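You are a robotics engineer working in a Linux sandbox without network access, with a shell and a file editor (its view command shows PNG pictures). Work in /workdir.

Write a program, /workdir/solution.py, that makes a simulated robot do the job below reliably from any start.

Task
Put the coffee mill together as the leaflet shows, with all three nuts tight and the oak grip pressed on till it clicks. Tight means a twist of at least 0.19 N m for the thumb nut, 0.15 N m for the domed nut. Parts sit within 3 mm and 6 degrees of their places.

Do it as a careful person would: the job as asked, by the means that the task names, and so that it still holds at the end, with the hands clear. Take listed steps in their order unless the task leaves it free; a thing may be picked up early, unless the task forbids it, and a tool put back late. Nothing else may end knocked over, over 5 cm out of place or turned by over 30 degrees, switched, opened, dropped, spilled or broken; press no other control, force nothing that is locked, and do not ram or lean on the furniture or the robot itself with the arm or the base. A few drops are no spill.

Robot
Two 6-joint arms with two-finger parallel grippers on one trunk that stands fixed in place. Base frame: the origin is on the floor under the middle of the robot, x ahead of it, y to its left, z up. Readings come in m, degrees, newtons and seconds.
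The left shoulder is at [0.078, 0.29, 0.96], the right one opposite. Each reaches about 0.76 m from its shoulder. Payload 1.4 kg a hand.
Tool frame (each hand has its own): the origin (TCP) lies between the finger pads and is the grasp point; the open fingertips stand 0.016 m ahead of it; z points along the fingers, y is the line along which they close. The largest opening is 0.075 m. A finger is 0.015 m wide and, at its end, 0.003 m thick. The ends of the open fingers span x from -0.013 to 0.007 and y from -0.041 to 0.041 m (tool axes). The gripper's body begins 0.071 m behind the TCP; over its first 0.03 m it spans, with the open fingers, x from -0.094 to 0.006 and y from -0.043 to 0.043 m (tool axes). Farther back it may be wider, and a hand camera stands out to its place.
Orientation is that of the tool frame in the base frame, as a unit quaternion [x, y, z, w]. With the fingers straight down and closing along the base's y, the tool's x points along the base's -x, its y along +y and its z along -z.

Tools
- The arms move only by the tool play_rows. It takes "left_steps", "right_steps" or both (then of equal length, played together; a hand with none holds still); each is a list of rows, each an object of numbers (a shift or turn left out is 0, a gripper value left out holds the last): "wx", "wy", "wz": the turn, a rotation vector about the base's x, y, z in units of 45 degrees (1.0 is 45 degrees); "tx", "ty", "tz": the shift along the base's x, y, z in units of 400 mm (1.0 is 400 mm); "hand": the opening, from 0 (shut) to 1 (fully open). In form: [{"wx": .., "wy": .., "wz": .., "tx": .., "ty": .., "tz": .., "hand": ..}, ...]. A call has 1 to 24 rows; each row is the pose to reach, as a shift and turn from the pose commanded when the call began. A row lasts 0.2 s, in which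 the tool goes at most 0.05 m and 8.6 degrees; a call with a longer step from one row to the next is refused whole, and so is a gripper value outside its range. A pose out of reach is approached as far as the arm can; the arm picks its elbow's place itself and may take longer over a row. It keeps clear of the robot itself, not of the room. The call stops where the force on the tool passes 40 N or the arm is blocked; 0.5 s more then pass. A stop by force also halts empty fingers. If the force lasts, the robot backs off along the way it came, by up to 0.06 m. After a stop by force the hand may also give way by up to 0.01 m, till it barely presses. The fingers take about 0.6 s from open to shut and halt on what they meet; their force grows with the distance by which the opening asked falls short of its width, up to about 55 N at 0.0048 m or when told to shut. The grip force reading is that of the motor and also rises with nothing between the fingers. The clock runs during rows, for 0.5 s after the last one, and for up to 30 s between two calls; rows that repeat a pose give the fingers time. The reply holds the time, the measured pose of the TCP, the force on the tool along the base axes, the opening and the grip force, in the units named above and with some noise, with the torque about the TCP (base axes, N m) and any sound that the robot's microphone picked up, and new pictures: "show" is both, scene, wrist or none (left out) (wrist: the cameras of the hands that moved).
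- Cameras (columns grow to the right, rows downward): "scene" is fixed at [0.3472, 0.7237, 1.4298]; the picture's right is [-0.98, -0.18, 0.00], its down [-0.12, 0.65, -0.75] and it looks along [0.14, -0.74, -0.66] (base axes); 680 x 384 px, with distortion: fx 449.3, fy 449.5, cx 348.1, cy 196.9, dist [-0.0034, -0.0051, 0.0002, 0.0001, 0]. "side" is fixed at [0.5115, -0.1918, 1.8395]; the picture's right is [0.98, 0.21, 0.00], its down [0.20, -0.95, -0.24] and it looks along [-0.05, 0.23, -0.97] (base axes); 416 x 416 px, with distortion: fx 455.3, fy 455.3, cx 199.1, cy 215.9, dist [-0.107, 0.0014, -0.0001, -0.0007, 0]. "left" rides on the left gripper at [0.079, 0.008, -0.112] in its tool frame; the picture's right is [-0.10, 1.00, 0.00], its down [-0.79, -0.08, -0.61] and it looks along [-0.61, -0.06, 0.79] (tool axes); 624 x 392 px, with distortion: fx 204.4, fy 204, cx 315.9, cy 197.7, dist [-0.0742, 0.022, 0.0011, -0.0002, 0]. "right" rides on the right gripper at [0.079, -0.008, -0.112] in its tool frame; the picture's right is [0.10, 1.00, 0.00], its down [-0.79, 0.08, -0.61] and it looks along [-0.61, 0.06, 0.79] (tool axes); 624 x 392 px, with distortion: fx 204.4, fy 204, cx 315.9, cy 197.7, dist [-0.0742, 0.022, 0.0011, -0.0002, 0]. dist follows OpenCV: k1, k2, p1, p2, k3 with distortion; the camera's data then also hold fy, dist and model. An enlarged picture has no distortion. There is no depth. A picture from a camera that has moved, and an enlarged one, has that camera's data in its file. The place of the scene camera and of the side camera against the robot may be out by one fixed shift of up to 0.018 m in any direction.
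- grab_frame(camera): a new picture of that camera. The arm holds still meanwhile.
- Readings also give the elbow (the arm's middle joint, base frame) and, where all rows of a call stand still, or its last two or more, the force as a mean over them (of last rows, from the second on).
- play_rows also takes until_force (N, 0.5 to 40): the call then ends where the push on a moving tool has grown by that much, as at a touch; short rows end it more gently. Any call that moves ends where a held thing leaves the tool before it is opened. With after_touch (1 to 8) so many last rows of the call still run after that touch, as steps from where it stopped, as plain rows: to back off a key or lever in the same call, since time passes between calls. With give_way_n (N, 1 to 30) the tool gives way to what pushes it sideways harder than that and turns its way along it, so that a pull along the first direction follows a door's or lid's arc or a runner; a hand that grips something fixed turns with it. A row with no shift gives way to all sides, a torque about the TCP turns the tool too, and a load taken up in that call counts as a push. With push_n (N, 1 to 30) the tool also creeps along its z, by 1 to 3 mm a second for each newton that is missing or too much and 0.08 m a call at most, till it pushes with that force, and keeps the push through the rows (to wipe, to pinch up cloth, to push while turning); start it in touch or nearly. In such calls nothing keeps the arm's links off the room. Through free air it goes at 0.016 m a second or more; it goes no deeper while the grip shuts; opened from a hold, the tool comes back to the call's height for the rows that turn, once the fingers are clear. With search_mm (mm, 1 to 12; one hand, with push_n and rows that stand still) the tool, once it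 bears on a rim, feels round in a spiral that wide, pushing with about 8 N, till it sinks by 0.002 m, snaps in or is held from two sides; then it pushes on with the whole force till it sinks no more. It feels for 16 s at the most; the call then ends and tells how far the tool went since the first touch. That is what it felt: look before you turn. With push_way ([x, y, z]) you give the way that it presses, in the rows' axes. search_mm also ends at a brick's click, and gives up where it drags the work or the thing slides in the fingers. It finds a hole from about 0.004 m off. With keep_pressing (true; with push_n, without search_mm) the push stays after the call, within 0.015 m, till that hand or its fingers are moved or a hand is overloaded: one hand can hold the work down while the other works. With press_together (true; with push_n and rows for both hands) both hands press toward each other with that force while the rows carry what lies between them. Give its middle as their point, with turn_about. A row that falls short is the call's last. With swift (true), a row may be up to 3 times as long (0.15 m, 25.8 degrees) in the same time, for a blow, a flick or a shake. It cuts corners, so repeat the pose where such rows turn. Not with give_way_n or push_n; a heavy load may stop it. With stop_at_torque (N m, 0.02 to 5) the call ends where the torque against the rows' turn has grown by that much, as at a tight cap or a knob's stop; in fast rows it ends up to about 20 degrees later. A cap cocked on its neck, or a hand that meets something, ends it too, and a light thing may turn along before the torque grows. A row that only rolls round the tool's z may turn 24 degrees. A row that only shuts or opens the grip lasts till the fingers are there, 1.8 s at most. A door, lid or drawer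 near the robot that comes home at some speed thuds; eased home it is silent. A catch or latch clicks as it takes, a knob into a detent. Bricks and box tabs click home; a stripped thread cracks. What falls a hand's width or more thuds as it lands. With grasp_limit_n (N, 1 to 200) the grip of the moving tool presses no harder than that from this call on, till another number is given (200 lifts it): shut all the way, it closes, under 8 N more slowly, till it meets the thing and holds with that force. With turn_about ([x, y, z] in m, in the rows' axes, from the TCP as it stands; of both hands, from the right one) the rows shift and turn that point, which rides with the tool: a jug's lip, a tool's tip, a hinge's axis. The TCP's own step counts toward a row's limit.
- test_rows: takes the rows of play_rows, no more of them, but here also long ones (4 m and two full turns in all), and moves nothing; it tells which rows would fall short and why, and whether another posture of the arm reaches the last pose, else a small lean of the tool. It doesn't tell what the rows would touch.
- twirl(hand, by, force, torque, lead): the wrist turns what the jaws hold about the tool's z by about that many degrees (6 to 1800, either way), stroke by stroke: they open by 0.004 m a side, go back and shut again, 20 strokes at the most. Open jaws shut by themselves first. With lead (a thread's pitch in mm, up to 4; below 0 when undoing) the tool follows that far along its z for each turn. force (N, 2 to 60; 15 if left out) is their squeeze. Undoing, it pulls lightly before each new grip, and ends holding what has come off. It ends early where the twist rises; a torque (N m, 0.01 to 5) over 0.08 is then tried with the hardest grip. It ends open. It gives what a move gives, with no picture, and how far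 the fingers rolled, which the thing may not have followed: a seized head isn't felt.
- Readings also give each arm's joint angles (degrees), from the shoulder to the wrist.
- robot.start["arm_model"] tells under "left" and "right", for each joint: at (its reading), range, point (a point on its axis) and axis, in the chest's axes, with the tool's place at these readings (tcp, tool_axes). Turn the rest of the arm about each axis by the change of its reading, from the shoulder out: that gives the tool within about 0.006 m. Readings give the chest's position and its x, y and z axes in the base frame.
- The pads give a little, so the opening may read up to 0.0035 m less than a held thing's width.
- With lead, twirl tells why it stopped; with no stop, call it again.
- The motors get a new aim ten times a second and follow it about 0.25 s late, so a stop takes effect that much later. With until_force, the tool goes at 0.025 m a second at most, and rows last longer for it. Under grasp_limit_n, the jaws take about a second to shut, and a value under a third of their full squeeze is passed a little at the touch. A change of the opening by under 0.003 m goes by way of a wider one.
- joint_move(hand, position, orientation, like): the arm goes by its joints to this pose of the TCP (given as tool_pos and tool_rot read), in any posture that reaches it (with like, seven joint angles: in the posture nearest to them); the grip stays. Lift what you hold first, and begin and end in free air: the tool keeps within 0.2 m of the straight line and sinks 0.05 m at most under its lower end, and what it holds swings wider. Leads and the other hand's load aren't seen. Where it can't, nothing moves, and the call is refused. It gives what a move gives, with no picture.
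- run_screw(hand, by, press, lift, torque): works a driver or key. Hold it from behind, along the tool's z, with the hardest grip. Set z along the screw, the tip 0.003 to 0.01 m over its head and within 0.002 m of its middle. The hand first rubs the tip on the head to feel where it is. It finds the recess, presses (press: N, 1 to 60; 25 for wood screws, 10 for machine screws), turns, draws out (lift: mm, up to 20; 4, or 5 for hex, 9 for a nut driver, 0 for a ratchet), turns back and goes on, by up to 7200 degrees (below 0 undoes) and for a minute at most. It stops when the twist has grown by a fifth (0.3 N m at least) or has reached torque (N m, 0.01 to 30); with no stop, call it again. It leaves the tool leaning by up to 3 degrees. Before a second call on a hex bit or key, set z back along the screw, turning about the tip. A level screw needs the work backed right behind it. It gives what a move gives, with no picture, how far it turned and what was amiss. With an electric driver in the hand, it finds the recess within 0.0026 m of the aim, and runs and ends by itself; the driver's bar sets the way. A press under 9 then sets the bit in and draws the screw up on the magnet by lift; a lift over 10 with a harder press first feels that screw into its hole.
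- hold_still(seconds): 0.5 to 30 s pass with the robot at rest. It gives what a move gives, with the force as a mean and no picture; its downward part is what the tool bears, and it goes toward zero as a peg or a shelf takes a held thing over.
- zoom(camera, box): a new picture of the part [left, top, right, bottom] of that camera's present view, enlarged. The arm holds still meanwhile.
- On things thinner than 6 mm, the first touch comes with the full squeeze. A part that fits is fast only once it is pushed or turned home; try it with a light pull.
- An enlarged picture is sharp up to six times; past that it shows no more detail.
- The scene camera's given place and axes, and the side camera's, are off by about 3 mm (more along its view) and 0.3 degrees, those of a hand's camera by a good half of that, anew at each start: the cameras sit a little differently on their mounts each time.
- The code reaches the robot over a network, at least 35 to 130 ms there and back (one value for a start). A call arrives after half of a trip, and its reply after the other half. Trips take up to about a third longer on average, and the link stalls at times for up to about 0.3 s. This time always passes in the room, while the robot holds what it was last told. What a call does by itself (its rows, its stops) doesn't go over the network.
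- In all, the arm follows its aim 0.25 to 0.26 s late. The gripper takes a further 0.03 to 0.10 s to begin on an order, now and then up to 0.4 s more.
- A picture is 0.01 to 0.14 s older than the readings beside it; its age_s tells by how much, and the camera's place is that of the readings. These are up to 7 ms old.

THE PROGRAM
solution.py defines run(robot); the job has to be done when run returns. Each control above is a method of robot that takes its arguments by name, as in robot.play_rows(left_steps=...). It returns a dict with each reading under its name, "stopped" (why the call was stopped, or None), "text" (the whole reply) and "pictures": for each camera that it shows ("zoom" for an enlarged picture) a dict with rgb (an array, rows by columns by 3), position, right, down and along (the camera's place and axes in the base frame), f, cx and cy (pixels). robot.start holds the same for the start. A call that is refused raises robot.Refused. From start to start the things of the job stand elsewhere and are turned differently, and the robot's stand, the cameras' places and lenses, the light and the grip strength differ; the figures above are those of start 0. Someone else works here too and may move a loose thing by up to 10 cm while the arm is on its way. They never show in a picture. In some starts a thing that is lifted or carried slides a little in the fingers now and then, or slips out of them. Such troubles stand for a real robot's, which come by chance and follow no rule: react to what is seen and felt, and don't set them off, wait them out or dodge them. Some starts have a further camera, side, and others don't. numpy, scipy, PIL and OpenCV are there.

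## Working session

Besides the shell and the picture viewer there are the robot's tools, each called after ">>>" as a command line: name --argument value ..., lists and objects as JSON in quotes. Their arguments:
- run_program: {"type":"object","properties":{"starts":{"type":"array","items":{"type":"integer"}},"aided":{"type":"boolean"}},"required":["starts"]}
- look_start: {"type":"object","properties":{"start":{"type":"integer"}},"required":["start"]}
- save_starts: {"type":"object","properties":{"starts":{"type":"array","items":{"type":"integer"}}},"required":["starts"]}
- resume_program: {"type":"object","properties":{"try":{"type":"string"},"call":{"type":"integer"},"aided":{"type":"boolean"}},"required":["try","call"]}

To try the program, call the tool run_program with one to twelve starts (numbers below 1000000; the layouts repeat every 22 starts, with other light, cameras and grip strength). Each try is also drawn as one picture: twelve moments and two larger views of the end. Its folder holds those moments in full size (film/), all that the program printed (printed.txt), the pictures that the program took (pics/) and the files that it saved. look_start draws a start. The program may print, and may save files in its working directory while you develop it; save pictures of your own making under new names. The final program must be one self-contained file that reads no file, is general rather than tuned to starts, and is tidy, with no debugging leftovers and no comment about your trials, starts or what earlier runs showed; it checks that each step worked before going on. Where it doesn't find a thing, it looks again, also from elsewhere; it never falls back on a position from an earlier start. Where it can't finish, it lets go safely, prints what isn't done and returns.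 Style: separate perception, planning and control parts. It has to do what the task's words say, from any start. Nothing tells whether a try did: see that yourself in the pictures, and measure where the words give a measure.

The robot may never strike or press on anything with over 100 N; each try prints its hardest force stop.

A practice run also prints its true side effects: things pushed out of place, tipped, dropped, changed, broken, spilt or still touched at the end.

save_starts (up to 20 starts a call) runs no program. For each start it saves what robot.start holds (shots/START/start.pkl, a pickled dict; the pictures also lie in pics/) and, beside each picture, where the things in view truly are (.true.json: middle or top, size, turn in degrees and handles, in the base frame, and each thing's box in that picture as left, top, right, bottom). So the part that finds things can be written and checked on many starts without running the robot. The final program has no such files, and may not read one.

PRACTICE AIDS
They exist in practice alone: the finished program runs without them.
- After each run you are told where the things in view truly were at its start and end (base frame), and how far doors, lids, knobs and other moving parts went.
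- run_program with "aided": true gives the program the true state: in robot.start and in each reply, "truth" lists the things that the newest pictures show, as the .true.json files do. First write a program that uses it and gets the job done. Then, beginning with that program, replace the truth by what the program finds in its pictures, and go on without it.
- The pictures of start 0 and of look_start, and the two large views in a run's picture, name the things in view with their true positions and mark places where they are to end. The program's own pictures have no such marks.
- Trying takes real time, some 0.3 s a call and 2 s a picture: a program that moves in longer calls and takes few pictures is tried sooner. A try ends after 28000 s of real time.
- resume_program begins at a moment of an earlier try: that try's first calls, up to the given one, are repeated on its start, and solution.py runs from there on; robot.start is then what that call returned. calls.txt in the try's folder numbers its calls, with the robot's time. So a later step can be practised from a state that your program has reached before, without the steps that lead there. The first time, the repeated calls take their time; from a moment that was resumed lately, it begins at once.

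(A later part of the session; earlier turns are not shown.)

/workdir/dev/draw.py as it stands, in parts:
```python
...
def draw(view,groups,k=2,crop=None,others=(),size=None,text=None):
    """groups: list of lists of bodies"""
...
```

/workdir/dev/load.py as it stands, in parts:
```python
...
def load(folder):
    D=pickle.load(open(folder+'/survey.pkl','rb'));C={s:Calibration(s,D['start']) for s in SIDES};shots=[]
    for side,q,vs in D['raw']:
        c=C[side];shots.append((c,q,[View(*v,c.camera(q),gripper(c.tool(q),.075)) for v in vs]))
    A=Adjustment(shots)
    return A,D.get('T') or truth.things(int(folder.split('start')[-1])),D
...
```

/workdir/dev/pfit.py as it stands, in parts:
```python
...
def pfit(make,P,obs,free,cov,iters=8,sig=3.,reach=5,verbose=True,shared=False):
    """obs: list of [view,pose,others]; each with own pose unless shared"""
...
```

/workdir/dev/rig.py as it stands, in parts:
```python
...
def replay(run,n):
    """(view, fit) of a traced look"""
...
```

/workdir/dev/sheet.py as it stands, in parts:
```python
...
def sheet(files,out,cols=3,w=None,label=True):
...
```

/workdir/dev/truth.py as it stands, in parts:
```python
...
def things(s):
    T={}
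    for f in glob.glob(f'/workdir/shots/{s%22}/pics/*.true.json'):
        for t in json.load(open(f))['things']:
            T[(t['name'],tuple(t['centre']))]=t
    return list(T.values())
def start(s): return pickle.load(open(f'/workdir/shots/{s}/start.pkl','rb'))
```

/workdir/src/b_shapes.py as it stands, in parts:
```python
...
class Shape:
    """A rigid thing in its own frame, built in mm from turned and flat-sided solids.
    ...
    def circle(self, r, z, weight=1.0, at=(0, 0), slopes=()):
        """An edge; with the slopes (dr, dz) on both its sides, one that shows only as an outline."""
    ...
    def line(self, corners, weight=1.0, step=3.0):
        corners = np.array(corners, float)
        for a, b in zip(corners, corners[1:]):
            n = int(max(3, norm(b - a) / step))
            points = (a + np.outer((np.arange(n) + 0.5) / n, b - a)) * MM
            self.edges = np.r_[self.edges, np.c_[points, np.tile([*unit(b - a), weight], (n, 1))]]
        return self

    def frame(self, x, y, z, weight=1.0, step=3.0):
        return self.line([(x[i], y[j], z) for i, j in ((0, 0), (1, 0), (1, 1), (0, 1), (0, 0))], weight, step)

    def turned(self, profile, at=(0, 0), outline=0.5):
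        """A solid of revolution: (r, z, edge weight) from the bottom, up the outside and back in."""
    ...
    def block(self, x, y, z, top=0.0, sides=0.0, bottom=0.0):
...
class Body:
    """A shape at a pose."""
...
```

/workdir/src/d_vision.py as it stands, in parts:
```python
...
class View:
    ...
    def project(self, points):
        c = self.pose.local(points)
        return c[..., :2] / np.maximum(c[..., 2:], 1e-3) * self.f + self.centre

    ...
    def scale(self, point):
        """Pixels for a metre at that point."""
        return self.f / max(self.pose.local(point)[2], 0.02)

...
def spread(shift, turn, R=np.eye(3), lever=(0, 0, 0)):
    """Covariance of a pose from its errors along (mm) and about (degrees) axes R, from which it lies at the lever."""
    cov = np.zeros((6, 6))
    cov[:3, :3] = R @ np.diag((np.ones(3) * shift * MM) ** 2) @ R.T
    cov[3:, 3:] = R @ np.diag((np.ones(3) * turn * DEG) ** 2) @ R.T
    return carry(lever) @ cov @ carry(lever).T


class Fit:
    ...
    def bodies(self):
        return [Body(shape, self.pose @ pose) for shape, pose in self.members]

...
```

```bash
cd /workdir; cat dev/rig.py dev/dbg.py dev/dry.py dev/lg.sh dev/ts.py dev/pfit.py dev/m12.py dev/load.py
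```

```text
"""runs the job with debug hooks, checkpoints and (optionally) truth for the first detection"""
import sys;sys.path[:0]=['/workdir/dev','/workdir/src']
import dbg,builtins,os,pickle,time,traceback
from j_job import *
import truth
from load import true_bodies
class Counted:
    def __init__(s,robot,n=0): s.r=robot;s.n=n;s.start=robot.start;s.Refused=robot.Refused;dbg.S.robot=s
    def __getattr__(s,k):
        f=getattr(s.r,k)
        def call(**kw):
            s.n+=1;return f(**kw)
        return call
REG={k:v for k,v in globals().items() if isinstance(v,(Shape,Kind))};REG.update({f'F{k}':v for k,v in FINGERS.items()});REG.update({'shape '+k.name:k.shape for k in KINDS})
REG.update({f'seat{i}':s for i,s in enumerate(SEATS)})
REG['chest']=CHEST.shape;Shape.limbs=()
IDS={id(v):k for k,v in REG.items()}
class P(pickle.Pickler):
    def persistent_id(s,o):
        return 'robot' if isinstance(o,Counted) else IDS.get(id(o))
def checkpoint(job):
    n=dbg.S.robot.n
    with open(f'state_{n}.pkl','wb') as f: P(f).dump(job)
    log('CHECKPOINT',n,'done',job.done,'cpu %.0f'%time.process_time())
    if job.done>=STOP[0]: raise KeyboardInterrupt
STOP=[99]
builtins.checkpoint=checkpoint
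def unpickle(path,robot=None):
    class U(pickle.Unpickler):
        def persistent_load(s,k): return robot if k=='robot' else REG[k]
    return U(open(path,'rb')).load()
def restore(robot,folder,n): return unpickle(f'/workdir/runs/{folder}/state_{n}.pkl',Counted(robot,n))
def keep_survey(shots):
    raw=[(c.arm.side,q,[(v.rgb,v.f,v.centre) for v in vs]) for c,q,vs in shots]
    pickle.dump(dict(start=dbg.S.robot.start,raw=raw),open('survey.pkl','wb'))
def true_things(shots):
    keep_survey(shots)
    B=true_bodies(truth.things(int(os.getcwd().split('start')[-1])))
    s=[b for b in B if b.kind is SPINDLE][0]
    return B+[Thing(RACK,upright([*s.pose.p[:2],TABLE],s.pose.yaw))]
builtins.true_things=true_things;builtins.keep_survey=keep_survey
def go(robot,resume=None,stop=99,then=None):
    job=restore(robot,*resume) if resume else Job(Counted(robot));STOP[0]=stop
    try:
        (then or Job.run)(job)
    except KeyboardInterrupt: pass
    except Exception:
        t=traceback.format_exc();log(t);print(t.strip().split("\n")[-1])
def replay(run,n):
    """(view, fit) of a traced look"""
    import glob
    d=glob.glob(f'/workdir/runs/{run}*')[0];out=[]
    for f in sorted(glob.glob(f'{d}/t/{n:04d}_*.pkl'),key=os.path.getmtime):
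        png,f_,c,pose,riders,fit=unpickle(f);rgb=cv2.imdecode(png,1)
        out.append((View(rgb,f_,c,pose,riders),fit))
    return out
"""debug hooks, injected as builtins (their call lines are stripped from the final program)"""
import os;os.environ['OPENBLAS_NUM_THREADS']='1'
import builtins,pickle,time,sys,numpy as np,cv2
np.set_printoptions(precision=2,suppress=True,linewidth=170)
class S: robot=None;file=None;n=0;pics=True
def log(*a):
    t=' '.join('%.2f'%x if isinstance(x,(float,np.floating)) else str(x) for x in a)
    if S.robot is None: print(t);return
    if S.file is None: S.file=open('log.txt','w')
    S.file.write(f'{S.robot.n} {t}\n');S.file.flush()
def trace(view,fit,text):
    from draw import draw
    from a_base import MM,DEG
    d=fit.guess.step_to(fit.pose)/np.repeat([MM,DEG],3)
    log(f'  see {text} q{fit.quality:.2f} n{fit.shown:.0f} d',np.round(d,1))
    if S.robot is not None and S.pics:
        os.makedirs('t',exist_ok=True);S.n+=1
        import rig
        with open(f't/{S.robot.n:04d}_{S.n%10}.pkl','wb') as f: rig.P(f).dump((cv2.imencode('.png',view.rgb)[1],view.f,view.centre,view.pose,view.riders,fit))
        cv2.imwrite(f't/{S.robot.n:04d}_{S.n%10}.jpg',draw(view,[fit.bodies],1,others=fit.others,text=f'{S.robot.n} {text} {fit.quality:.2f}')[...,::-1])
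def status(arm,text=''):
    from a_base import MM,DEG
    r=arm.reply;x=[l for l in r['text'].split('\n') if 'sound' in l.lower() or 'heard' in l.lower()]
    log(f'  {text}: t{r["t"]:.0f} short',np.round(arm.tool.step_to(arm.wanted)/np.repeat([MM,DEG],3),1),'F',np.round(arm.force),'open %.1f'%(arm.opening/MM),r['stopped'] or '',x or '')
builtins.log=log;builtins.trace=trace;builtins.status=status;builtins.checkpoint=lambda *a:None
"""planner dry run with an ideal robot"""
from rig import *
import j_job,i_skills
class Fake:
    Refused=RuntimeError
    def __init__(s,start):
        s.start=start;s.K={k:Kinematics(k,start) for k in SIDES};s.q={k:s.K[k].joints(start) for k in SIDES};s.t=0;s.open={k:.075 for k in SIDES};s.width=0
    def play_rows(s,**kw):
        side='left' if 'left_steps' in kw else 'right';K=s.K[side];o=K.forward(s.q[side]);rows=kw[side+'_steps']
        r=rows[-1];P_=o.nudged(np.array([r[k] for k in('tx','ty','tz','wx','wy','wz')])*np.repeat([.4,45*DEG],3))
        s.q[side]=K.inverse(P_);s.t+=.2*len(rows)+.6
        if 'hand' in r: s.open[side]=max(r['hand']*.075,s.width-.001 if 'grasp_limit_n' in kw else 0)
        return {'t':s.t,'stopped':None,'text':'',side+'_opening':s.open[side],side+'_force':[0,0,0],'q':s.q[side]}
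Arm.FRICTION=np.zeros(6)+1e-6
_j=Kinematics.joints;Kinematics.joints=lambda s,r:r['q'] if 'q' in r else _j(s,r)
def sight(s,arm,bodies,cov,margin,view=None):
    f=Fit(bodies,cov);f.quality=.8;return f
Worker.sight=sight;Arm.look=lambda s,*a,**k:None
_c=Worker.close_on
def close_on(s,move):
    move.arm.robot.width=move.grasp.width;return _c(s,move)
Worker.close_on=close_on
builtins.status=lambda *a:None;builtins.checkpoint=lambda j:None
builtins.log=lambda *a:dbg.log(*a) if not str(a[0]).startswith(' ') else None
def setup(n):
    job=Job(Fake(truth.start(n)));B=true_bodies(truth.things(n));s=[b for b in B if b.kind is SPINDLE][0];B+=[Thing(RACK,upright([*s.pose.p[:2],TABLE],s.pose.yaw))]
    f=f'/workdir/maps/{n}.pkl'
    if os.path.exists(f): top,strange=pickle.load(open(f,'rb'))
    else:
        top=np.zeros(FLOOR.shape,np.uint8);FLOOR.paint(top,np.concatenate([b.pose(b.shape.corners) for b in B]),1);top=cv2.dilate(top,disc(10))>0;strange=strange_heights(np.zeros((0,3)),B)
    job.scene=Scene(B,top,strange);job.worker=Worker(job.arms,job.scene);job.done=1
    return job
if __name__=='__main__':
    for n in map(int,sys.argv[1:]):
        print('== layout',n);job=setup(n);t=time.process_time()
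        try: job.run()
        except Exception: print(traceback.format_exc()[-700:])
        print('cpu %.0f sim %.0f'%(time.process_time()-t,job.arms[0].robot.t))
#!/bin/bash
# lg.sh run from [to]
awk -v a=$2 -v b=${3:-99999} '$1+0>=a && $1+0<=b' /workdir/runs/$1*/log.txt | grep -v "travel\|lift\|^ \|^$${4:+\|$4}" | sed 's/  */ /g; s/\[ /[/g; s/ \]/]/g; s/\. / /g; s/\.\]/]/g; s/-0 /0 /g' | cut -c1-130
"""sheet of trace pictures: ts.py run first last [cols width]"""
import sys,glob;sys.path.insert(0,'/workdir/dev')
from sheet import sheet
d=glob.glob(f'/workdir/runs/{sys.argv[1]}*')[0];fs=sorted(glob.glob(d+'/t/*.jpg'));num=lambda f:int(f.split('/')[-1][:4])
sel=sys.argv[2]
if ',' in sel: keep=set(map(int,sel.split(',')));fs=[f for f in fs if num(f) in keep]
else: a,b=map(int,sel.split('-'));fs=[f for f in fs if a<=num(f)<=b]
sheet(fs,'/workdir/dev/v.png',int(sys.argv[3]) if len(sys.argv)>3 else 3,int(sys.argv[4]) if len(sys.argv)>4 else 480,False)
from draw import *
def pfit(make,P,obs,free,cov,iters=8,sig=3.,reach=5,verbose=True,shared=False):
    """obs: list of [view,pose,others]; each with own pose unless shared"""
    P={k:v+1e-2*(k in free)*.37 for k,v in P.items()};P0=dict(P);n=len(free);g0=[o[1] for o in obs]
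    for it in range(iters):
        S=make(P);Sd=[make({**P,k:P[k]+1e-4}) for k in free]
        N=n+6*(1 if shared else len(obs));H=np.zeros((N,N));g=np.zeros(N);Q=[]
        H[:n,:n]=np.eye(n)/sig**2;g[:n]=-np.array([P[k]-P0[k] for k in free])/sig**2
        width=max(.7,2.5*.7**it)
        for j,(v,T,oth) in enumerate(obs):
            b=[Body(S,T)];o=Outline(b,v,oth)
            if len(o.points)<5: Q.append(0);continue
            eye=T.local(v.pose.p);E=S.contour(eye);seen=v.sees(T(E[:,:3]),[*b,*oth])
            J6=o.jacobian(T.p);Jp=np.zeros((len(J6),n))
            for k,s in enumerate(Sd):
                E2=s.contour(eye)
                if len(E2)==len(E): Jp[:,k]=(J6[:,:3]*(((E2-E)[seen,:3])@T.R.T)).sum(1)/1e-4
            pl,st=o.peaks(v,reach);pull=st/(1+(pl/width)**2)**2;c=pull.argmax(1);r=pl[np.arange(len(c)),c];w=pull.max(1)*o.weight/.3**2*.3
            Q.append((st*np.exp(-.5*pl**2)).max(1)@o.weight/o.weight.sum())
            jj=0 if shared else j
            idx=np.r_[np.arange(n),n+6*jj+np.arange(6)];J=np.c_[Jp,J6]
            H[np.ix_(idx,idx)]+=J.T*w@J;g[idx]+=J.T@(w*r)
        for j in range(1 if shared else len(obs)):
            s=slice(n+6*j,n+6*j+6);I=np.linalg.inv(cov);H[s,s]+=I;g[s]-=I@g0[j].step_to(obs[j][1])
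        x=np.linalg.solve(H,g)
        for k,f in enumerate(free): P[f]+=x[k]
        for j,o in enumerate(obs): jj=0 if shared else j;o[1]=o[1].nudged(x[n+6*jj:n+6*jj+6])
    sd=np.sqrt(np.diag(np.linalg.inv(H))[:n])
    if verbose: print('Q',np.round(Q,2)[:14]);print(' '.join(f'{k}={P[k]:.2f}({s:.2f})' for k,s in zip(free,sd)))
    return P
from rig import *
from load import *
from pfit import pfit
builtins.log=lambda *a:None
def ring(p):
    s=Shape().turned([(p['hb'],0,.5),(p['rb'],0,.3),(p['r'],p['zb'],.4),(p['r'],p['zt'],.5),(p['rt'],20,1),(p['h'],20,1),(p['hb'],0,0)])
    w,l,z=p['w'],p['l'],p['z1']
    for k in(-1,1):
        s.block((-w,w),(22.7*k,l*k),(p['z0'],z)).line([(-w,22.8*k,z),(-w,l*k,z),(w,l*k,z),(w,22.8*k,z)],1,1)
        for x in(-w,w): s.line([(x,l*k,p['z0']),(x,l*k,z)],1,1).line([(x,22.8*k,p['z0']),(x,22.8*k,z)],.7,1)
    return s
def hopper(p): return Shape().turned([(p['hb'],0,.5),(p['r0'],0,.5),(p['r0'],p['z1'],.5),(p['r'],41,1),(p['h'],41,1),(p['h1'],p['z2'],.7),(p['hb'],p['z2']-2,0),(p['hb'],0,0)])
def spindle(p):
    s=Shape().turned([(0,0,0),(4,0,.3),(4,p['z0'],0),(p['r0'],p['z0'],.7),(p['r1'],p['z1'],.7),(0,p['z1'],0)],outline=1)
    s.turned([(p['r'],p['z1'],.5),(p['r'],p['z2']-1,.7),(p['r']-.5,p['z2'],.3),(0,p['z2'],0)],outline=1)
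    s.block((-p['s'],p['s']),(-p['s'],p['s']),(p['z2'],p['z3']),1,1,.5)
    return s.turned([(3,p['z3'],0),(3,p['z']-1.6,0),(2,p['z'],.7),(0,p['z'],0)],outline=1)
J=dict(ring=(ring,dict(hb=15.8,rb=21,r=23.15,zb=2.3,zt=19.3,rt=22.4,h=20,w=4,l=28.2,z1=8.6,z0=2),['r'],(164,166,170,173,193),spread(2,[1,1,8])),
hopper=(hopper,dict(hb=25.3,r0=27.9,z1=10.7,r=42.1,h=38.9,h1=21,z2=11),['r'],(296,298,304,306),spread(3,5)),
spindle=(spindle,dict(z0=13.4,r0=13.8,r1=7.1,z1=32.9,r=5.03,z2=120.6,s=3.45,z3=129.6,z=142.9),['z0','z'],(195,197,202,204,227),spread(3,[3,3,8])))
ims=[]
for name,(make,P,fixed,ns,cov) in J.items():
    obs=[]
    for n in ns:
        v,f=replay('022',n)[0];t=time.time();g=Fit([Body(make(P),f.guess)],cov,f.others).locate(v);obs.append([v,g.pose,f.others]);print(n,'%.2f %.2f  %.2fs'%(f.quality,g.quality,time.time()-t),f.guess.step_to(g.pose)/np.repeat([MM,DEG],3))
    for r in range(2): P=pfit(make,P,obs,[k for k in P if k not in fixed],spread(2,1),iters=6,reach=7,verbose=r==1)
    ims+=[draw(o[0],[[Body(make(P),o[1])]],2,20,others=o[2],size=(520,460)) for o in obs[1:4:2]]
sheet(ims,'/workdir/dev/v.png',3)
import sys;sys.path[:0]=["/workdir/dev","/workdir/src"];import dbg
from draw import *
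from e_calib import *
import time,truth
SH={'mill box':BOX,'grounds drawer':DRAWER,'ring burr':RING,'burr spindle':SPINDLE,'copper hopper':HOPPER,'iron bridge':BRIDGE,'coil spring':SPRING,'grind wheel':WHEEL,'nylon collar':COLLAR,'iron crank':CRANK,'long brass spacer':SPACER,'domed nut':DOME,'oak grip':GRIP,'thumb nut':NUT}
def true_pose(t):
    S=SH[t['name']].shape;R=rot_z(t['yaw']*DEG)
    if t['tilt']>45: R=R@rot_y(np.pi/2);return Pose(np.array(t['centre'])-R@S.centre,R)
    p=np.array(t['centre'])-R@S.centre;p[2]=t['foot_top_z'][0];return Pose(p,R)
def true_bodies(T):
    B=[]
    for t in T:
        if t['name'] in SH: b=Thing(SH[t['name']],true_pose(t));b.name=t['name'];B.append(b)
    return B
def load(folder):
    D=pickle.load(open(folder+'/survey.pkl','rb'));C={s:Calibration(s,D['start']) for s in SIDES};shots=[]
    for side,q,vs in D['raw']:
        c=C[side];shots.append((c,q,[View(*v,c.camera(q),gripper(c.tool(q),.075)) for v in vs]))
    A=Adjustment(shots)
    return A,D.get('T') or truth.things(int(folder.split('start')[-1])),D
RUNS=['/workdir/runs/014_start142','/workdir/runs/014_start137','/workdir/runs/014_start139','/workdir/runs/013_start141']
def report(A):
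    print('   play',A.play.std(0)/np.repeat([MM,DEG],3))
    for c in A.arms: v=c.values;print('   foot',v[:3]/MM,v[3:6]/DEG,'off',v[6:12]/DEG,'sag',v[13:17]/DEG,'mount',v[18:21]/MM)
if __name__=='__main__':
    for f in RUNS:
        t=time.time();A,T,D=load(f);print(f[-9:],'%.1f'%(time.time()-t),A.sure.sum())
        B=[b for b in true_bodies(T) if b.pose.tilt<.1 and b.pose.p[2]<.742];P0=np.array([b.pose.p for b in B])
        for k in range(2):
            t=time.time();A.level(B,[]);print('  level %.1f'%(time.time()-t))
        report(A)
        P=np.array([b.pose.p for b in B]);X=np.c_[P0[:,:2],np.ones(len(P))];M=np.linalg.lstsq(X,P[:,:2],rcond=None)[0];print(M.ravel()*1000,np.abs(X@M-P[:,:2]).max(1)/MM)
```

```bash
cd /workdir; cat dev/draw.py dev/sheet.py dev/truth.py; dev/lg.sh 024 171 260 | head -70; cat runs/024_start20/printed.txt | tail -20; ls runs/024_start20 runs/024_start20/film
```

```text
import sys,pickle; sys.path[:0]=['/workdir/dev','/workdir/src']
from d_vision import *
from sheet import sheet
np.set_printoptions(precision=2,suppress=True,linewidth=170)
def draw(view,groups,k=2,crop=None,others=(),size=None,text=None):
    """groups: list of lists of bodies"""
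    im=cv2.resize(view.rgb,None,fx=k,fy=k,interpolation=cv2.INTER_CUBIC);allp=[]
    cols=[(255,0,0),(0,255,255),(255,0,255),(0,0,255),(255,255,0)]
    for i,g in enumerate(groups):
        o=Outline(g,view,others)
        for p in (o.pixels+.5)*k-.5: cv2.circle(im,(int(p[0]*16),int(p[1]*16)),12,cols[i%5],-1,cv2.LINE_AA,4);allp.append(p)
    if crop and allp:
        allp=np.array(allp);lo=np.maximum(allp.min(0)-crop,0).astype(int);hi=(allp.max(0)+crop).astype(int)
        im=im[lo[1]:hi[1],lo[0]:hi[0]]
    if size:
        s=min(size[0]/im.shape[1],size[1]/im.shape[0]);im=cv2.resize(im,None,fx=s,fy=s,interpolation=cv2.INTER_AREA if s<1 else cv2.INTER_CUBIC)
    im=np.ascontiguousarray(im)
    if text: cv2.putText(im,text,(3,16),0,.55,(255,255,0),1,cv2.LINE_AA)
    return im
import sys,glob,numpy as np,cv2
def sheet(files,out,cols=3,w=None,label=True):
    ims=[]
    for f in files:
        im=cv2.imread(f) if isinstance(f,str) else np.ascontiguousarray(f[...,::-1])
        if w: im=cv2.resize(im,(w,int(round(im.shape[0]*w/im.shape[1]))),interpolation=cv2.INTER_AREA)
        if label and isinstance(f,str): cv2.putText(im,f.split('/')[-1][:-4],(3,14),0,.5,(0,255,255),1)
        ims.append(im)
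    H=max(i.shape[0] for i in ims);W=max(i.shape[1] for i in ims)
    rows=(len(ims)+cols-1)//cols
    S=np.zeros((rows*H,cols*W,3),np.uint8)
    for k,i in enumerate(ims): S[k//cols*H:k//cols*H+i.shape[0],k%cols*W:k%cols*W+i.shape[1]]=i
    cv2.imwrite(out,S)
if __name__=='__main__':
    sheet(sys.argv[3:],'/workdir/dev/v.png',int(sys.argv[1]),int(sys.argv[2]) or None)
import json,glob,pickle,numpy as np
def things(s):
    T={}
    for f in glob.glob(f'/workdir/shots/{s%22}/pics/*.true.json'):
        for t in json.load(open(f))['things']:
            T[(t['name'],tuple(t['centre']))]=t
    return list(T.values())
def start(s): return pickle.load(open(f'/workdir/shots/{s}/start.pkl','rb'))
171 MOVE ring burr True 1.06 left [0.29 0.42 0.74] lean 0.25
173 see ring burr q0.70 n228 d [0.6 5.5 3.1 -0.1 0.2 0.2]
175 see ring burr q0.66 n232 d [0.2 1.2 -0.5 0 0.1 -0.1]
176 off [-0.64 0.57 -1.02]
177 grip: t208 short [0.8 -0.3 0.6 0.1 -0.3 -0] F [0 -1 1] open 45.2 
179 see ring burr q0.67 n191 d [1.7 -0.7 -0.2 0.2 -0.7 -8.8]
181 see ring burr q0.77 n190 d [-0.1 0 0 -0.1 0.1 10.9]
182 see box q0.78 n458 d [-1.6 -0.8 -0.4 0 0 -0.2]
185 see box q0.79 n394 d [0.5 0.4 0.1 0 0 0.1]
185 miss [-0.15 -0.43 -2.08 -0.04 0.01 0.13]
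186 gate 4.4 at [0.56 0.28]: t222 short [0.7 0.6 -12.4 0.1 0.1 0.1] F [0 0 10] open 45.2 
188 see ring burr q0.77 n188 d [0.5 0 0.3 0 -1.7 1.2]
190 see box q0.79 n381 d [-0.2 0.7 0.4 0.1 0.1 0]
190 miss [0.63 0.43 2.23 -0.12 -0.19 0.05]
191 gate 3.8 at [2.41 0.99]: t228 short [-0.1 0.7 -11.9 0.2 0.2 0.1] F [0 -2 8] open 45.2 
193 see ring burr q0.77 n185 d [0.2 0.2 0.4 0.9 -0.5 -3.2]
195 see box q0.75 n358 d [0.2 -0.5 0.2 -0.2 0 0.1]
195 miss [1.35 -0.63 0.64 -0.12 0.11 0.14]
197 see box q0.76 n357 d [0.5 0 -0.3 0.1 -0.1 -0.1]
197 miss [1.39 -0.69 1 -0.12 0.12 0.06]
199 see box q0.79 n366 d [-0.3 -0.2 0.1 0 0 -0]
199 miss [-0.5 0.77 1.79 0.21 0.54 -0.06]
201 see box q0.76 n364 d [-0.3 0.2 0 0 0 -0]
201 miss [0.44 0.03 1.49 0.07 0.33 -0.07]
202 gate -5.0 at [2.97 -0.37]: t238 short [-0.6 0.1 -3 0.1 0.3 0] F [0 -1 2] open 45.2 
203 home 2.8: t239 short [-0.6 0.4 -5.8 0.1 0.4 0.1] F [0 -1 4] open 45.2 
206 see box q0.75 n430 d [-0.2 0.6 0 0 0 0.1]
207 see ring burr q0.70 n223 d [-3.2 0.9 4.2 0.5 -0.2 0.5]
207 SEATED ring burr [3.23 -0.78 8.15 -0.51 0.17 0.52]
207 Traceback (most recent call last):
a_base.Trouble: the ring burr is not in its place
runs/024_start20:
calls.txt
film
film.png
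log.txt
pics
printed.txt
solution.py
t

runs/024_start20/film:
00_153s.png
01_161s.png
02_173s.png
03_173s.png
04_183s.png
05_193s.png
06_203s.png
07_214s.png
08_226s.png
09_226s.png
10_238s.png
11_242s.png
```

```bash
cd /workdir; python - <<'E'
import sys;sys.path[:0]=['dev','src']
import truth
for t in truth.things(0): print({k:v for k,v in t.items() if k not in('box',)})
E
ls start0/pics; cat start0/pics/*scene.true.json 2>/dev/null | head -c 600
```

```text
{'name': 'mill box', 'centre': [0.532, 0.122, 0.816], 'size': [0.148, 0.152, 0.153], 'yaw': -94.0, 'tilt': 0, 'foot_top_z': [0.74, 0.893]}
{'name': 'grounds drawer', 'centre': [0.43, 0.301, 0.763], 'size': [0.1, 0.146, 0.046], 'yaw': -89.0, 'tilt': 0, 'foot_top_z': [0.74, 0.786]}
{'name': 'ring burr', 'centre': [0.348, 0.128, 0.75], 'size': [0.048, 0.058, 0.02], 'yaw': 162.0, 'tilt': 0, 'foot_top_z': [0.74, 0.76]}
{'name': 'burr spindle', 'centre': [0.637, -0.083, 0.82], 'size': [0.029, 0.028, 0.145], 'yaw': -84.0, 'tilt': 0, 'foot_top_z': [0.747, 0.892]}
{'name': 'copper hopper', 'centre': [0.642, 0.331, 0.76], 'size': [0.086, 0.084, 0.041], 'yaw': -80.0, 'tilt': 0, 'foot_top_z': [0.74, 0.781]}
{'name': 'iron bridge', 'centre': [0.546, -0.095, 0.748], 'size': [0.132, 0.024, 0.016], 'yaw': -93.0, 'tilt': 0, 'foot_top_z': [0.74, 0.756]}
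{'name': 'coil spring', 'centre': [0.411, -0.045, 0.748], 'size': [0.018, 0.018, 0.016], 'yaw': 158.0, 'tilt': 0, 'foot_top_z': [0.74, 0.756]}
{'name': 'grind wheel', 'centre': [0.656, 0.038, 0.746], 'size': [0.042, 0.04, 0.012], 'yaw': 3.0, 'tilt': 0, 'foot_top_z': [0.74, 0.752]}
{'name': 'nylon collar', 'centre': [0.5, -0.194, 0.745], 'size': [0.026, 0.025, 0.01], 'yaw': -66.0, 'tilt': 0, 'foot_top_z': [0.74, 0.75]}
{'name': 'iron crank', 'centre': [0.406, 0.14, 0.757], 'size': [0.108, 0.019, 0.034], 'yaw': -91.0, 'tilt': 0, 'foot_top_z': [0.74, 0.774]}
{'name': 'long brass spacer', 'centre': [0.565, 0.007, 0.761], 'size': [0.015, 0.014, 0.042], 'yaw': -93.0, 'tilt': 0, 'foot_top_z': [0.74, 0.782]}
{'name': 'long brass spacer', 'centre': [0.445, -0.212, 0.761], 'size': [0.015, 0.014, 0.042], 'yaw': -110.0, 'tilt': 0, 'foot_top_z': [0.74, 0.782]}
{'name': 'domed nut', 'centre': [0.448, -0.108, 0.751], 'size': [0.025, 0.024, 0.023], 'yaw': 55.0, 'tilt': 0, 'foot_top_z': [0.74, 0.763]}
{'name': 'oak grip', 'centre': [0.678, 0.219, 0.758], 'size': [0.027, 0.026, 0.037], 'yaw': 115.0, 'tilt': 0, 'foot_top_z': [0.74, 0.777]}
{'name': 'thumb nut', 'centre': [0.403, 0.04, 0.746], 'size': [0.025, 0.024, 0.012], 'yaw': -15.0, 'tilt': 0, 'foot_top_z': [0.74, 0.752]}
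{'name': 'thumb nut', 'centre': [0.448, -0.16, 0.746], 'size': [0.025, 0.024, 0.012], 'yaw': 114.0, 'tilt': 0, 'foot_top_z': [0.74, 0.752]}
000_left.json
000_left.png
000_right.json
000_right.png
000_scene.json
000_scene.png
000_side.json
000_side.png
```

```bash
cd /workdir; cat > dev/m16.py <<'E'
from rig import *
from load import *
from pfit import pfit
builtins.log=lambda *a:None
def ring(p):
    s=Shape().turned([(p['hb'],0,.5),(p['rb'],0,.3),(p['r'],p['zb'],.4),(p['r'],p['zt'],.5),(p['rt'],20,1),(p['h'],20,1),(p['hb'],0,0)])
    w,l,z=p['w'],p['l'],p['z1']
    for k in(-1,1):
        s.block((-w,w),(22.7*k,l*k),(p['z0'],z)).line([(-w,22.8*k,z),(-w,l*k,z),(w,l*k,z),(w,22.8*k,z)],1,1)
        for x in(-w,w): s.line([(x,l*k,p['z0']),(x,l*k,z)],1,1).line([(x,22.8*k,p['z0']),(x,22.8*k,z)],.7,1)
    return s
ims=[]
for run,ns in (('022',(164,166,170,173,193)),('024',(173,175,181,207))):
    for n in ns:
        v,f=replay(run,n)[-1]
        c=f.pose.p;px=v.project(c+[0,0,.01]);s=v.scale(c)*.036
        a,b=int(max(px[0]-s,0)),int(max(px[1]-s,0))
        im=v.rgb[b:int(px[1]+s),a:int(px[0]+s)]
        ims.append(cv2.resize(im,None,fx=420/im.shape[1],fy=420/im.shape[1],interpolation=cv2.INTER_CUBIC))
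sheet([ims[i] for i in (1,3,4,5,6,8)],'/workdir/dev/v.png',3)
E
python dev/m16.py
```

```text
(no output)
```

View /workdir/dev/v.png

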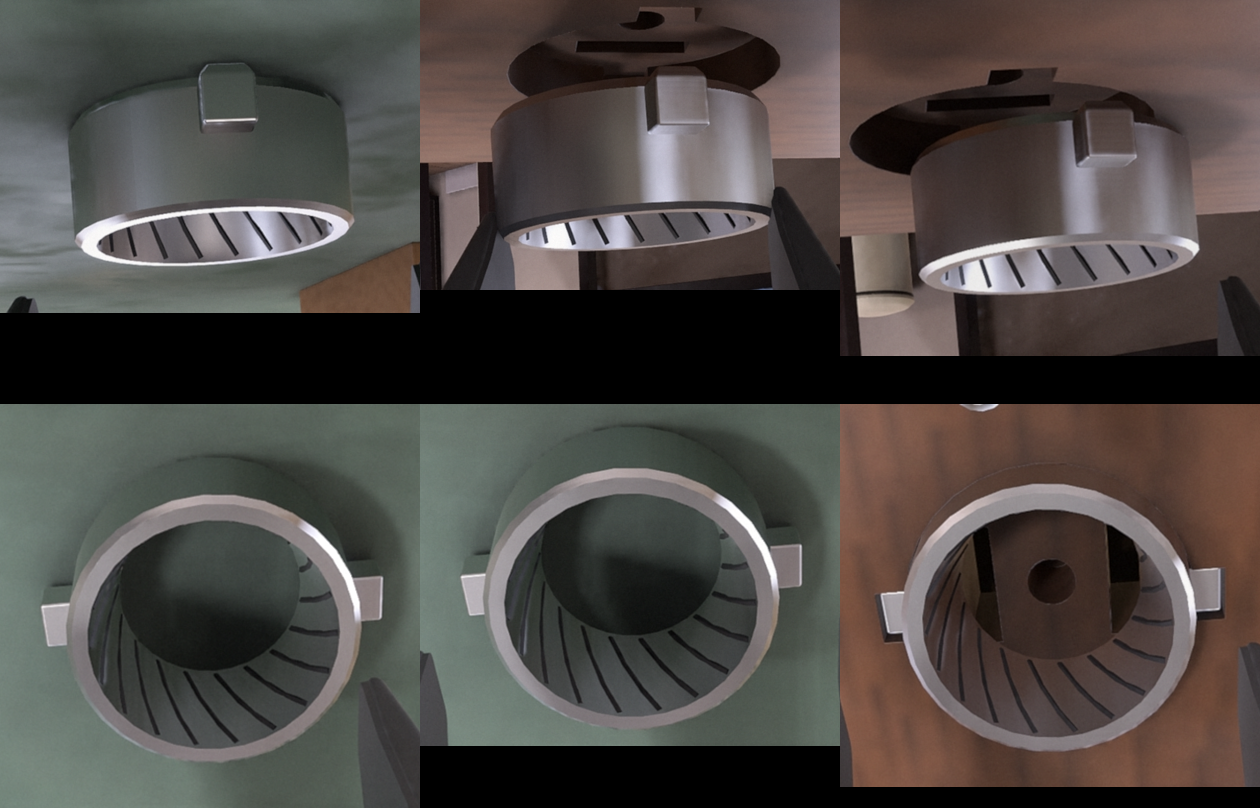

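```bash
cd /workdir; python - <<'E'
import sys;sys.path[:0]=['dev','src']
import truth,numpy as np
np.set_printoptions(precision=2,suppress=True,linewidth=170)
for s in range(22):
    P=truth.start(s)['pictures'];p=P['scene']
    print(s,np.array(p['position']),np.array(p['along']),round(p['f']),p['rgb'].shape,np.array(P['side']['position']) if 'side' in P else '')
E
```

```text
0 [0.35 0.72 1.43] [ 0.14 -0.74 -0.66] 449 (384, 680, 3) [ 0.51 -0.19  1.84]
1 [0.51 1.15 1.65] [-0.02 -0.76 -0.65] 520 (384, 680, 3) [0.54 0.21 1.89]
2 [0.71 0.57 1.68] [-0.22 -0.48 -0.85] 440 (384, 680, 3) [0.17 0.42 2.15]
3 [ 0.32 -0.41  1.68] [ 0.06  0.6  -0.8 ] 509 (384, 680, 3) [0.14 0.22 1.84]
4 [ 0.78 -0.39  1.59] [-0.26  0.54 -0.8 ] 437 (384, 680, 3) [0.18 0.65 1.59]
5 [ 0.47 -0.56  1.59] [ 0.02  0.71 -0.7 ] 520 (384, 680, 3) [ 0.84 -0.02  2.12]
6 [ 0.84 -0.59  1.92] [-0.28  0.45 -0.85] 520 (384, 680, 3) [ 0.24 -0.23  1.75]
7 [-0.1   0.17  1.61] [ 0.55 -0.35 -0.76] 491 (384, 680, 3) [ 0.68 -0.06  1.83]
8 [ 0.86 -0.29  1.67] [-0.38  0.32 -0.87] 382 (384, 680, 3) [0.28 0.09 1.86]
9 [ 0.2  -0.55  1.7 ] [ 0.16  0.51 -0.85] 369 (384, 680, 3) [0.78 0.08 1.82]
10 [-0.02  0.98  1.62] [ 0.37 -0.72 -0.59] 520 (384, 680, 3) [ 0.6  -0.01  1.81]
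11 [ 0.88 -0.24  1.6 ] [-0.45  0.36 -0.82] 437 (384, 680, 3) [0.3  0.1  1.77]
12 [ 0.6  -0.6   1.41] [-0.22  0.73 -0.64] 397 (384, 680, 3) [ 0.46 -0.09  1.77]
13 [ 0.57 -0.57  1.46] [-0.21  0.73 -0.65] 468 (384, 680, 3) [0.34 0.2  1.8 ]
14 [ 0.25 -0.57  1.68] [ 0.14  0.58 -0.81] 520 (384, 680, 3) [-0.   -0.09  2.14]
15 [0.03 0.7  1.41] [ 0.37 -0.71 -0.6 ] 478 (384, 680, 3) [0.71 0.22 1.75]
16 [0.41 0.59 1.66] [ 0.06 -0.53 -0.84] 458 (384, 680, 3) [0.51 0.25 2.15]
17 [ 0.71 -0.79  1.74] [-0.25  0.65 -0.72] 520 (384, 680, 3) [ 0.54 -0.21  1.75]
18 [0.24 0.6  1.64] [ 0.2  -0.52 -0.83] 437 (384, 680, 3) [0.77 0.13 2.13]
19 [ 0.47 -0.62  1.56] [-0.14  0.7  -0.7 ] 520 (384, 680, 3) [0.01 0.15 2.14]
20 [ 0.3  -0.55  1.69] [ 0.13  0.59 -0.8 ] 518 (384, 680, 3) [ 0.21 -0.23  2.2 ]
21 [0.07 0.37 1.7 ] [ 0.35 -0.54 -0.77] 482 (384, 680, 3) [ 0.07 -0.02  2.2 ]
```

```bash
cd /workdir; ls shots/0/pics; python - <<'E'
import json
d=json.load(open('/workdir/shots/0/pics/'+[f for f in __import__('os').listdir('/workdir/shots/0/pics') if 'scene.true' in f][0]))
print({k:(v if k!='things' else v[0]) for k,v in d.items()})
E
ls pics | head; ls dev/*.png dev/*.jpg 2>/dev/null
```

```text
000_left.json
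000_left.png
000_left.true.json
000_right.json
000_right.png
000_right.true.json
000_scene.json
000_scene.png
000_scene.true.json
000_side.json
000_side.png
000_side.true.json
{'time_s': 0.0, 'things': {'name': 'mill box', 'centre': [0.532, 0.122, 0.816], 'size': [0.148, 0.152, 0.153], 'yaw': -94.0, 'tilt': 0, 'foot_top_z': [0.74, 0.893], 'box': [265, 172, 358, 282]}}
dev/lay0.png
dev/lay1.png
dev/leaf_scene.png
dev/leaf_side.png
dev/v.png
dev/v2.png
```

View /workdir/runs/024_start20/film.png

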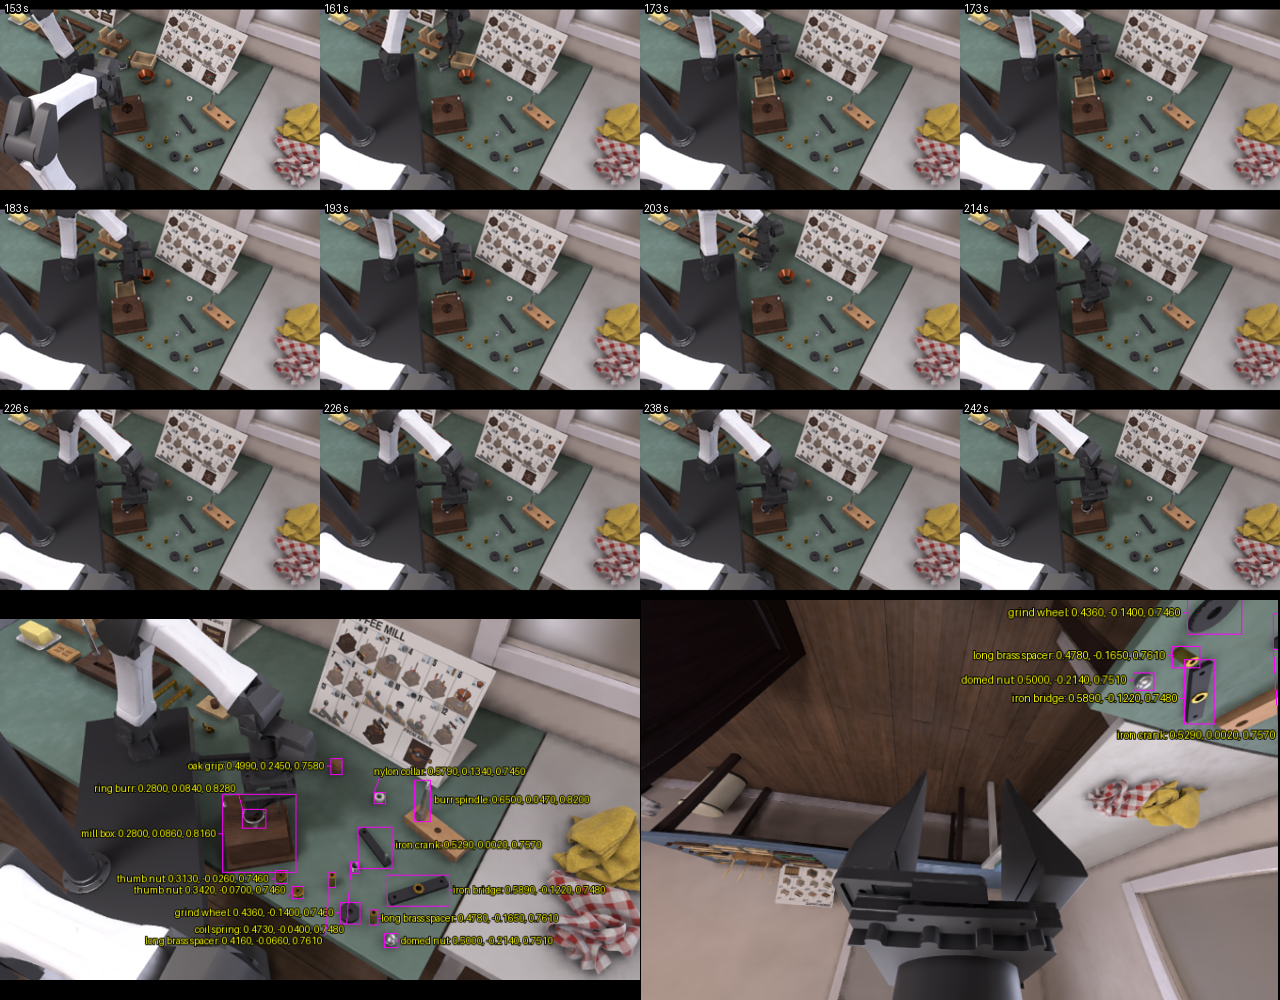

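```bash
cd /workdir; grep "see box" runs/022_start20/log.txt runs/023_start20/log.txt | cut -c1-90 | head -12; cat > dev/m17.py <<'E'
from rig import *
from load import *
builtins.log=lambda *a:None
ims=[]
for run,n in [a.split(':') for a in sys.argv[1:]]:
    v,f=replay(run,int(n))[-1]
    c=f.pose([0,0,.08]);px=v.project(c);s=v.scale(c)*.036
    a,b=int(max(px[0]-s,0)),int(max(px[1]-s*.8,0))
    k=600/(2*s)
    for im in (cv2.resize(v.rgb,None,fx=k,fy=k,interpolation=cv2.INTER_CUBIC),draw(v,[f.bodies[:1]],k)):
        im=im[int(b*k):int(b*k)+480,int(a*k):int(a*k)+600]
        ims.append(np.clip((im/255.)**.6*255,0,255).astype(np.uint8))
sheet(ims,'/workdir/dev/v.png',2)
E

```

```text
runs/022_start20/log.txt:120   see box q0.83 n580 d [ 1.7  0.4  1.  -0.  -0.1 -0.1]
runs/022_start20/log.txt:122   see box q0.83 n556 d [ 1.1 -0.2  0.5  0.1  0.   0. ]
runs/022_start20/log.txt:132   see box q0.86 n570 d [ 2.5 -4.5 -2.5 -0.3  0.7 -0.6]
runs/022_start20/log.txt:146   see box q0.79 n432 d [ 0.7 -2.7  0.  -0.2  0.  -0.2]
runs/022_start20/log.txt:148   see box q0.79 n419 d [ 0.8  0.1 -0.1 -0.   0.   0.1]
runs/022_start20/log.txt:154   see box q0.79 n576 d [-0.3  0.4  0.4  0.1  0.   0.3]
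runs/022_start20/log.txt:157   see box q0.81 n538 d [ 0.7  0.3 -0.1 -0.  -0.1  0. ]
runs/022_start20/log.txt:161   see box q0.76 n545 d [-0.2 -0.7  0.1 -0.2  0.  -0. ]
runs/022_start20/log.txt:174   see box q0.71 n404 d [ 0.5 -2.4 -0.5  0.2 -0.1 -0.4]
runs/022_start20/log.txt:176   see box q0.72 n373 d [ 0.8  0.2 -0.1 -0.  -0.   0.1]
runs/022_start20/log.txt:178   see box q0.73 n373 d [ 0.2  0.1  0.2 -0.   0.   0.1]
runs/022_start20/log.txt:180   see box q0.74 n390 d [ 0.3  0.3 -0.   0.  -0.   0.1]
```

```bash
cd /workdir; python dev/m17.py 022:132 023:171
```

```text
(no output)
```

View /workdir/dev/v.png

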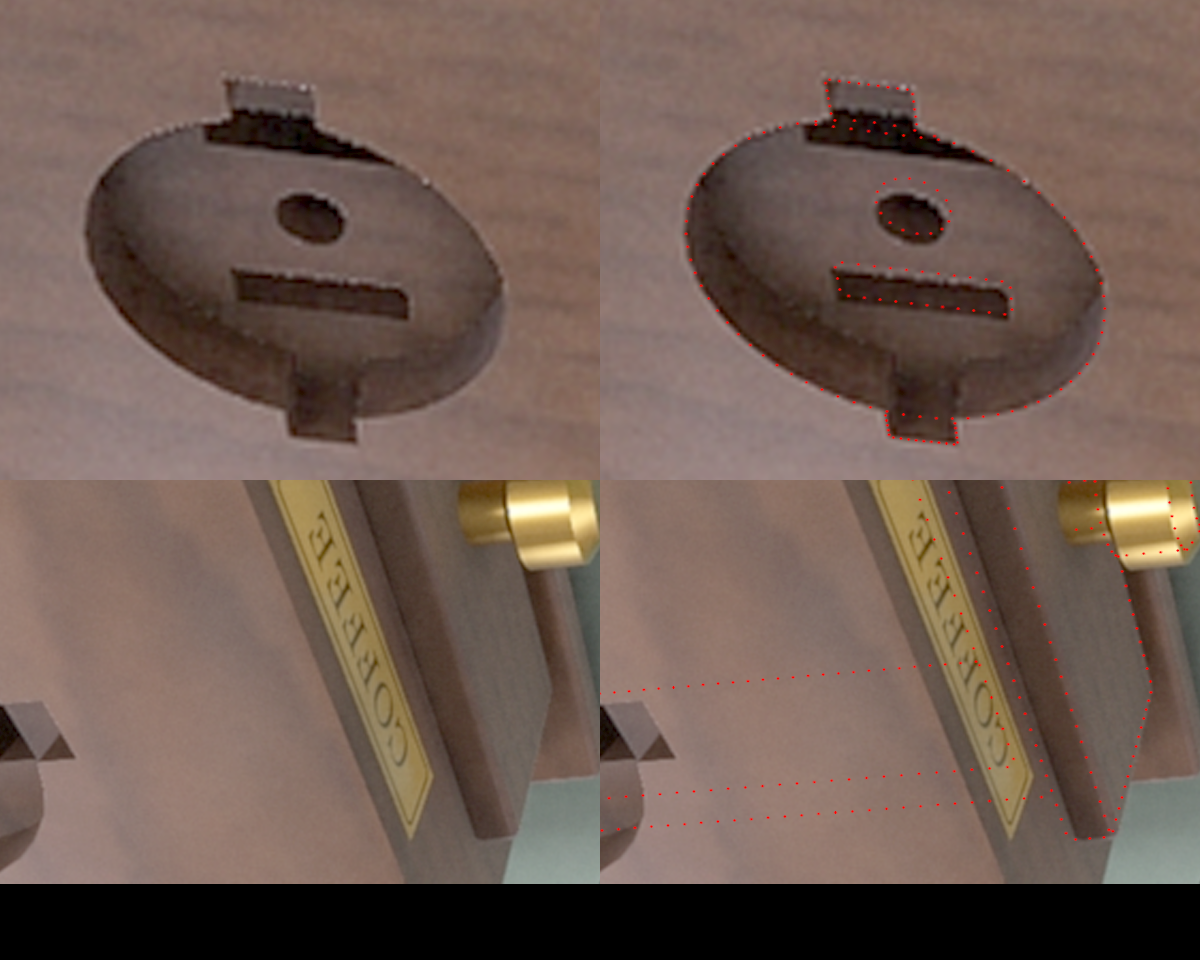

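```bash
cd /workdir; cat > dev/m18.py <<'E'
from rig import *
from load import *
from pfit import pfit
builtins.log=lambda *a:None
def box(p):
    b,t,z,f=p['b'],p['t'],p['z'],p['f']
    shape = Shape().block((-b, b), (-p['bf'], b), (0, p['h']), 0.7, 0.5, 0.5).block((-45, 45), (55, t), (12, 54))
    shape.frame((-t, t), (-t, t), z).circle(p['r'], z).circle(p['rh'], f).circle(p['r'], f,.3)
    shape.turned([(25.3, z, 0), (p['r'], z, 0), (p['r'], f, 0), (0, f, 0)])
    o=p['o']
    shape.line([(-o, -t, p['o0']), (-o, -t, p['o1']), (o, -t, p['o1']), (o, -t, p['o0'])], 0.7)
    shape.line([(-45, -t, p['h']), (-t, -t, p['h']), (-t, t, p['h']), (t, t, p['h']), (t, -t, p['h']), (45, -t, p['h'])], 0.3)
    shape.line([(x, -t-.4, zz) for x, zz in ((-p['lx'], p['l0']), (p['lx'], p['l0']), (p['lx'], p['l1']), (-p['lx'], p['l1']), (-p['lx'], p['l0']))])
    for k in (-1, 1):
        shape.block((45 * k, t * k), (-t, t), (12, 54))
        shape.block((25.3 * k, t * k), (-t, t), (54, z)).block((-t, t), (25.3 * k, t * k), (54, z))
        shape.line([(t * k, -t, 12), (t * k, -t, z)], 0.7).line([(t * k, t, 12), (t * k, t, z)], 0.7)
        w,l=p['w'],p['l']
        shape.line([(-w, 24.3 * k, z), (-w, l * k, z), (w, l * k, z), (w, 24.3 * k, z)], 1, 1)
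        shape.frame((-p['sx'], p['sx']), (p['s0'] * k, p['s1'] * k), f, 1, 2)
    for x in (-p['x'],p['x']):
        shape.turned([(p['r0'], z, 0), (p['r0'], p['z0'], 1), (p['r1'], p['z0']+.1, 0), (p['r1'], p['z1'], 0), (p['r2'], p['z2'], 1), (0, p['z2'], 0)], (x, 0), 1)
    return shape
P=dict(b=74,bf=76.5,h=12,t=65,z=86,f=78,r=24.3,rh=4.2,o=45,o0=12,o1=54,lx=28,l0=65.5,l1=80.7,w=4.5,l=29.3,sx=11,s0=11,s1=17,x=54,r0=2.8,z0=136.2,r1=3,z1=149.5,r2=2,z2=151.1)
if __name__=='__main__':
    obs=[]
    for run,n in [('022',k) for k in (120,122,132,146,148,154,157,161,174,176)]+[('024',182),('024',206)]:
        v,f=[x for x in replay(run,n) if x[1].members[0][0] is BOX.shape][-1];obs.append([v,f.pose,list(f.others)+f.bodies[1:]])
    for r in range(2): P=pfit(box,P,obs,[k for k in P if k not in ('b','o0')],spread(2,1),iters=5,reach=4,verbose=True)
    sheet([draw(o[0],[[Body(box(P),o[1])]],2,10,others=o[2],size=(640,500)) for o in (obs[2],obs[5])],'/workdir/dev/v.png',2)
E
python dev/m18.py
```

```text
Q [0.83 0.84 0.84 0.78 0.79 0.78 0.79 0.75 0.81 0.83 0.78 0.76]
bf=77.10(0.11) h=12.79(0.08) t=65.20(0.02) z=86.94(0.11) f=78.55(0.12) r=24.40(0.02) rh=4.16(0.06) o=45.02(0.07) o1=54.61(0.13) lx=28.19(0.03) l0=66.36(0.11) l1=81.57(0.11) w=4.50(0.03) l=29.47(0.03) sx=10.86(0.10) s0=11.72(0.05) s1=17.26(0.10) x=54.21(0.02) r0=2.78(0.01) z0=137.53(0.13) r1=3.00(0.02) z1=150.70(0.18) r2=2.00(0.02) z2=152.35(0.13)
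Q [0.84 0.84 0.85 0.78 0.79 0.77 0.8  0.76 0.81 0.83 0.78 0.75]
bf=77.42(0.10) h=12.87(0.08) t=65.25(0.02) z=87.22(0.11) f=78.66(0.11) r=24.42(0.02) rh=4.14(0.06) o=45.04(0.08) o1=54.87(0.13) lx=28.20(0.03) l0=66.63(0.11) l1=81.85(0.11) w=4.51(0.03) l=29.50(0.03) sx=10.56(0.08) s0=11.66(0.05) s1=17.31(0.12) x=54.26(0.02) r0=2.78(0.01) z0=137.89(0.12) r1=3.00(0.02) z1=151.04(0.18) r2=2.00(0.02) z2=152.70(0.13)
```

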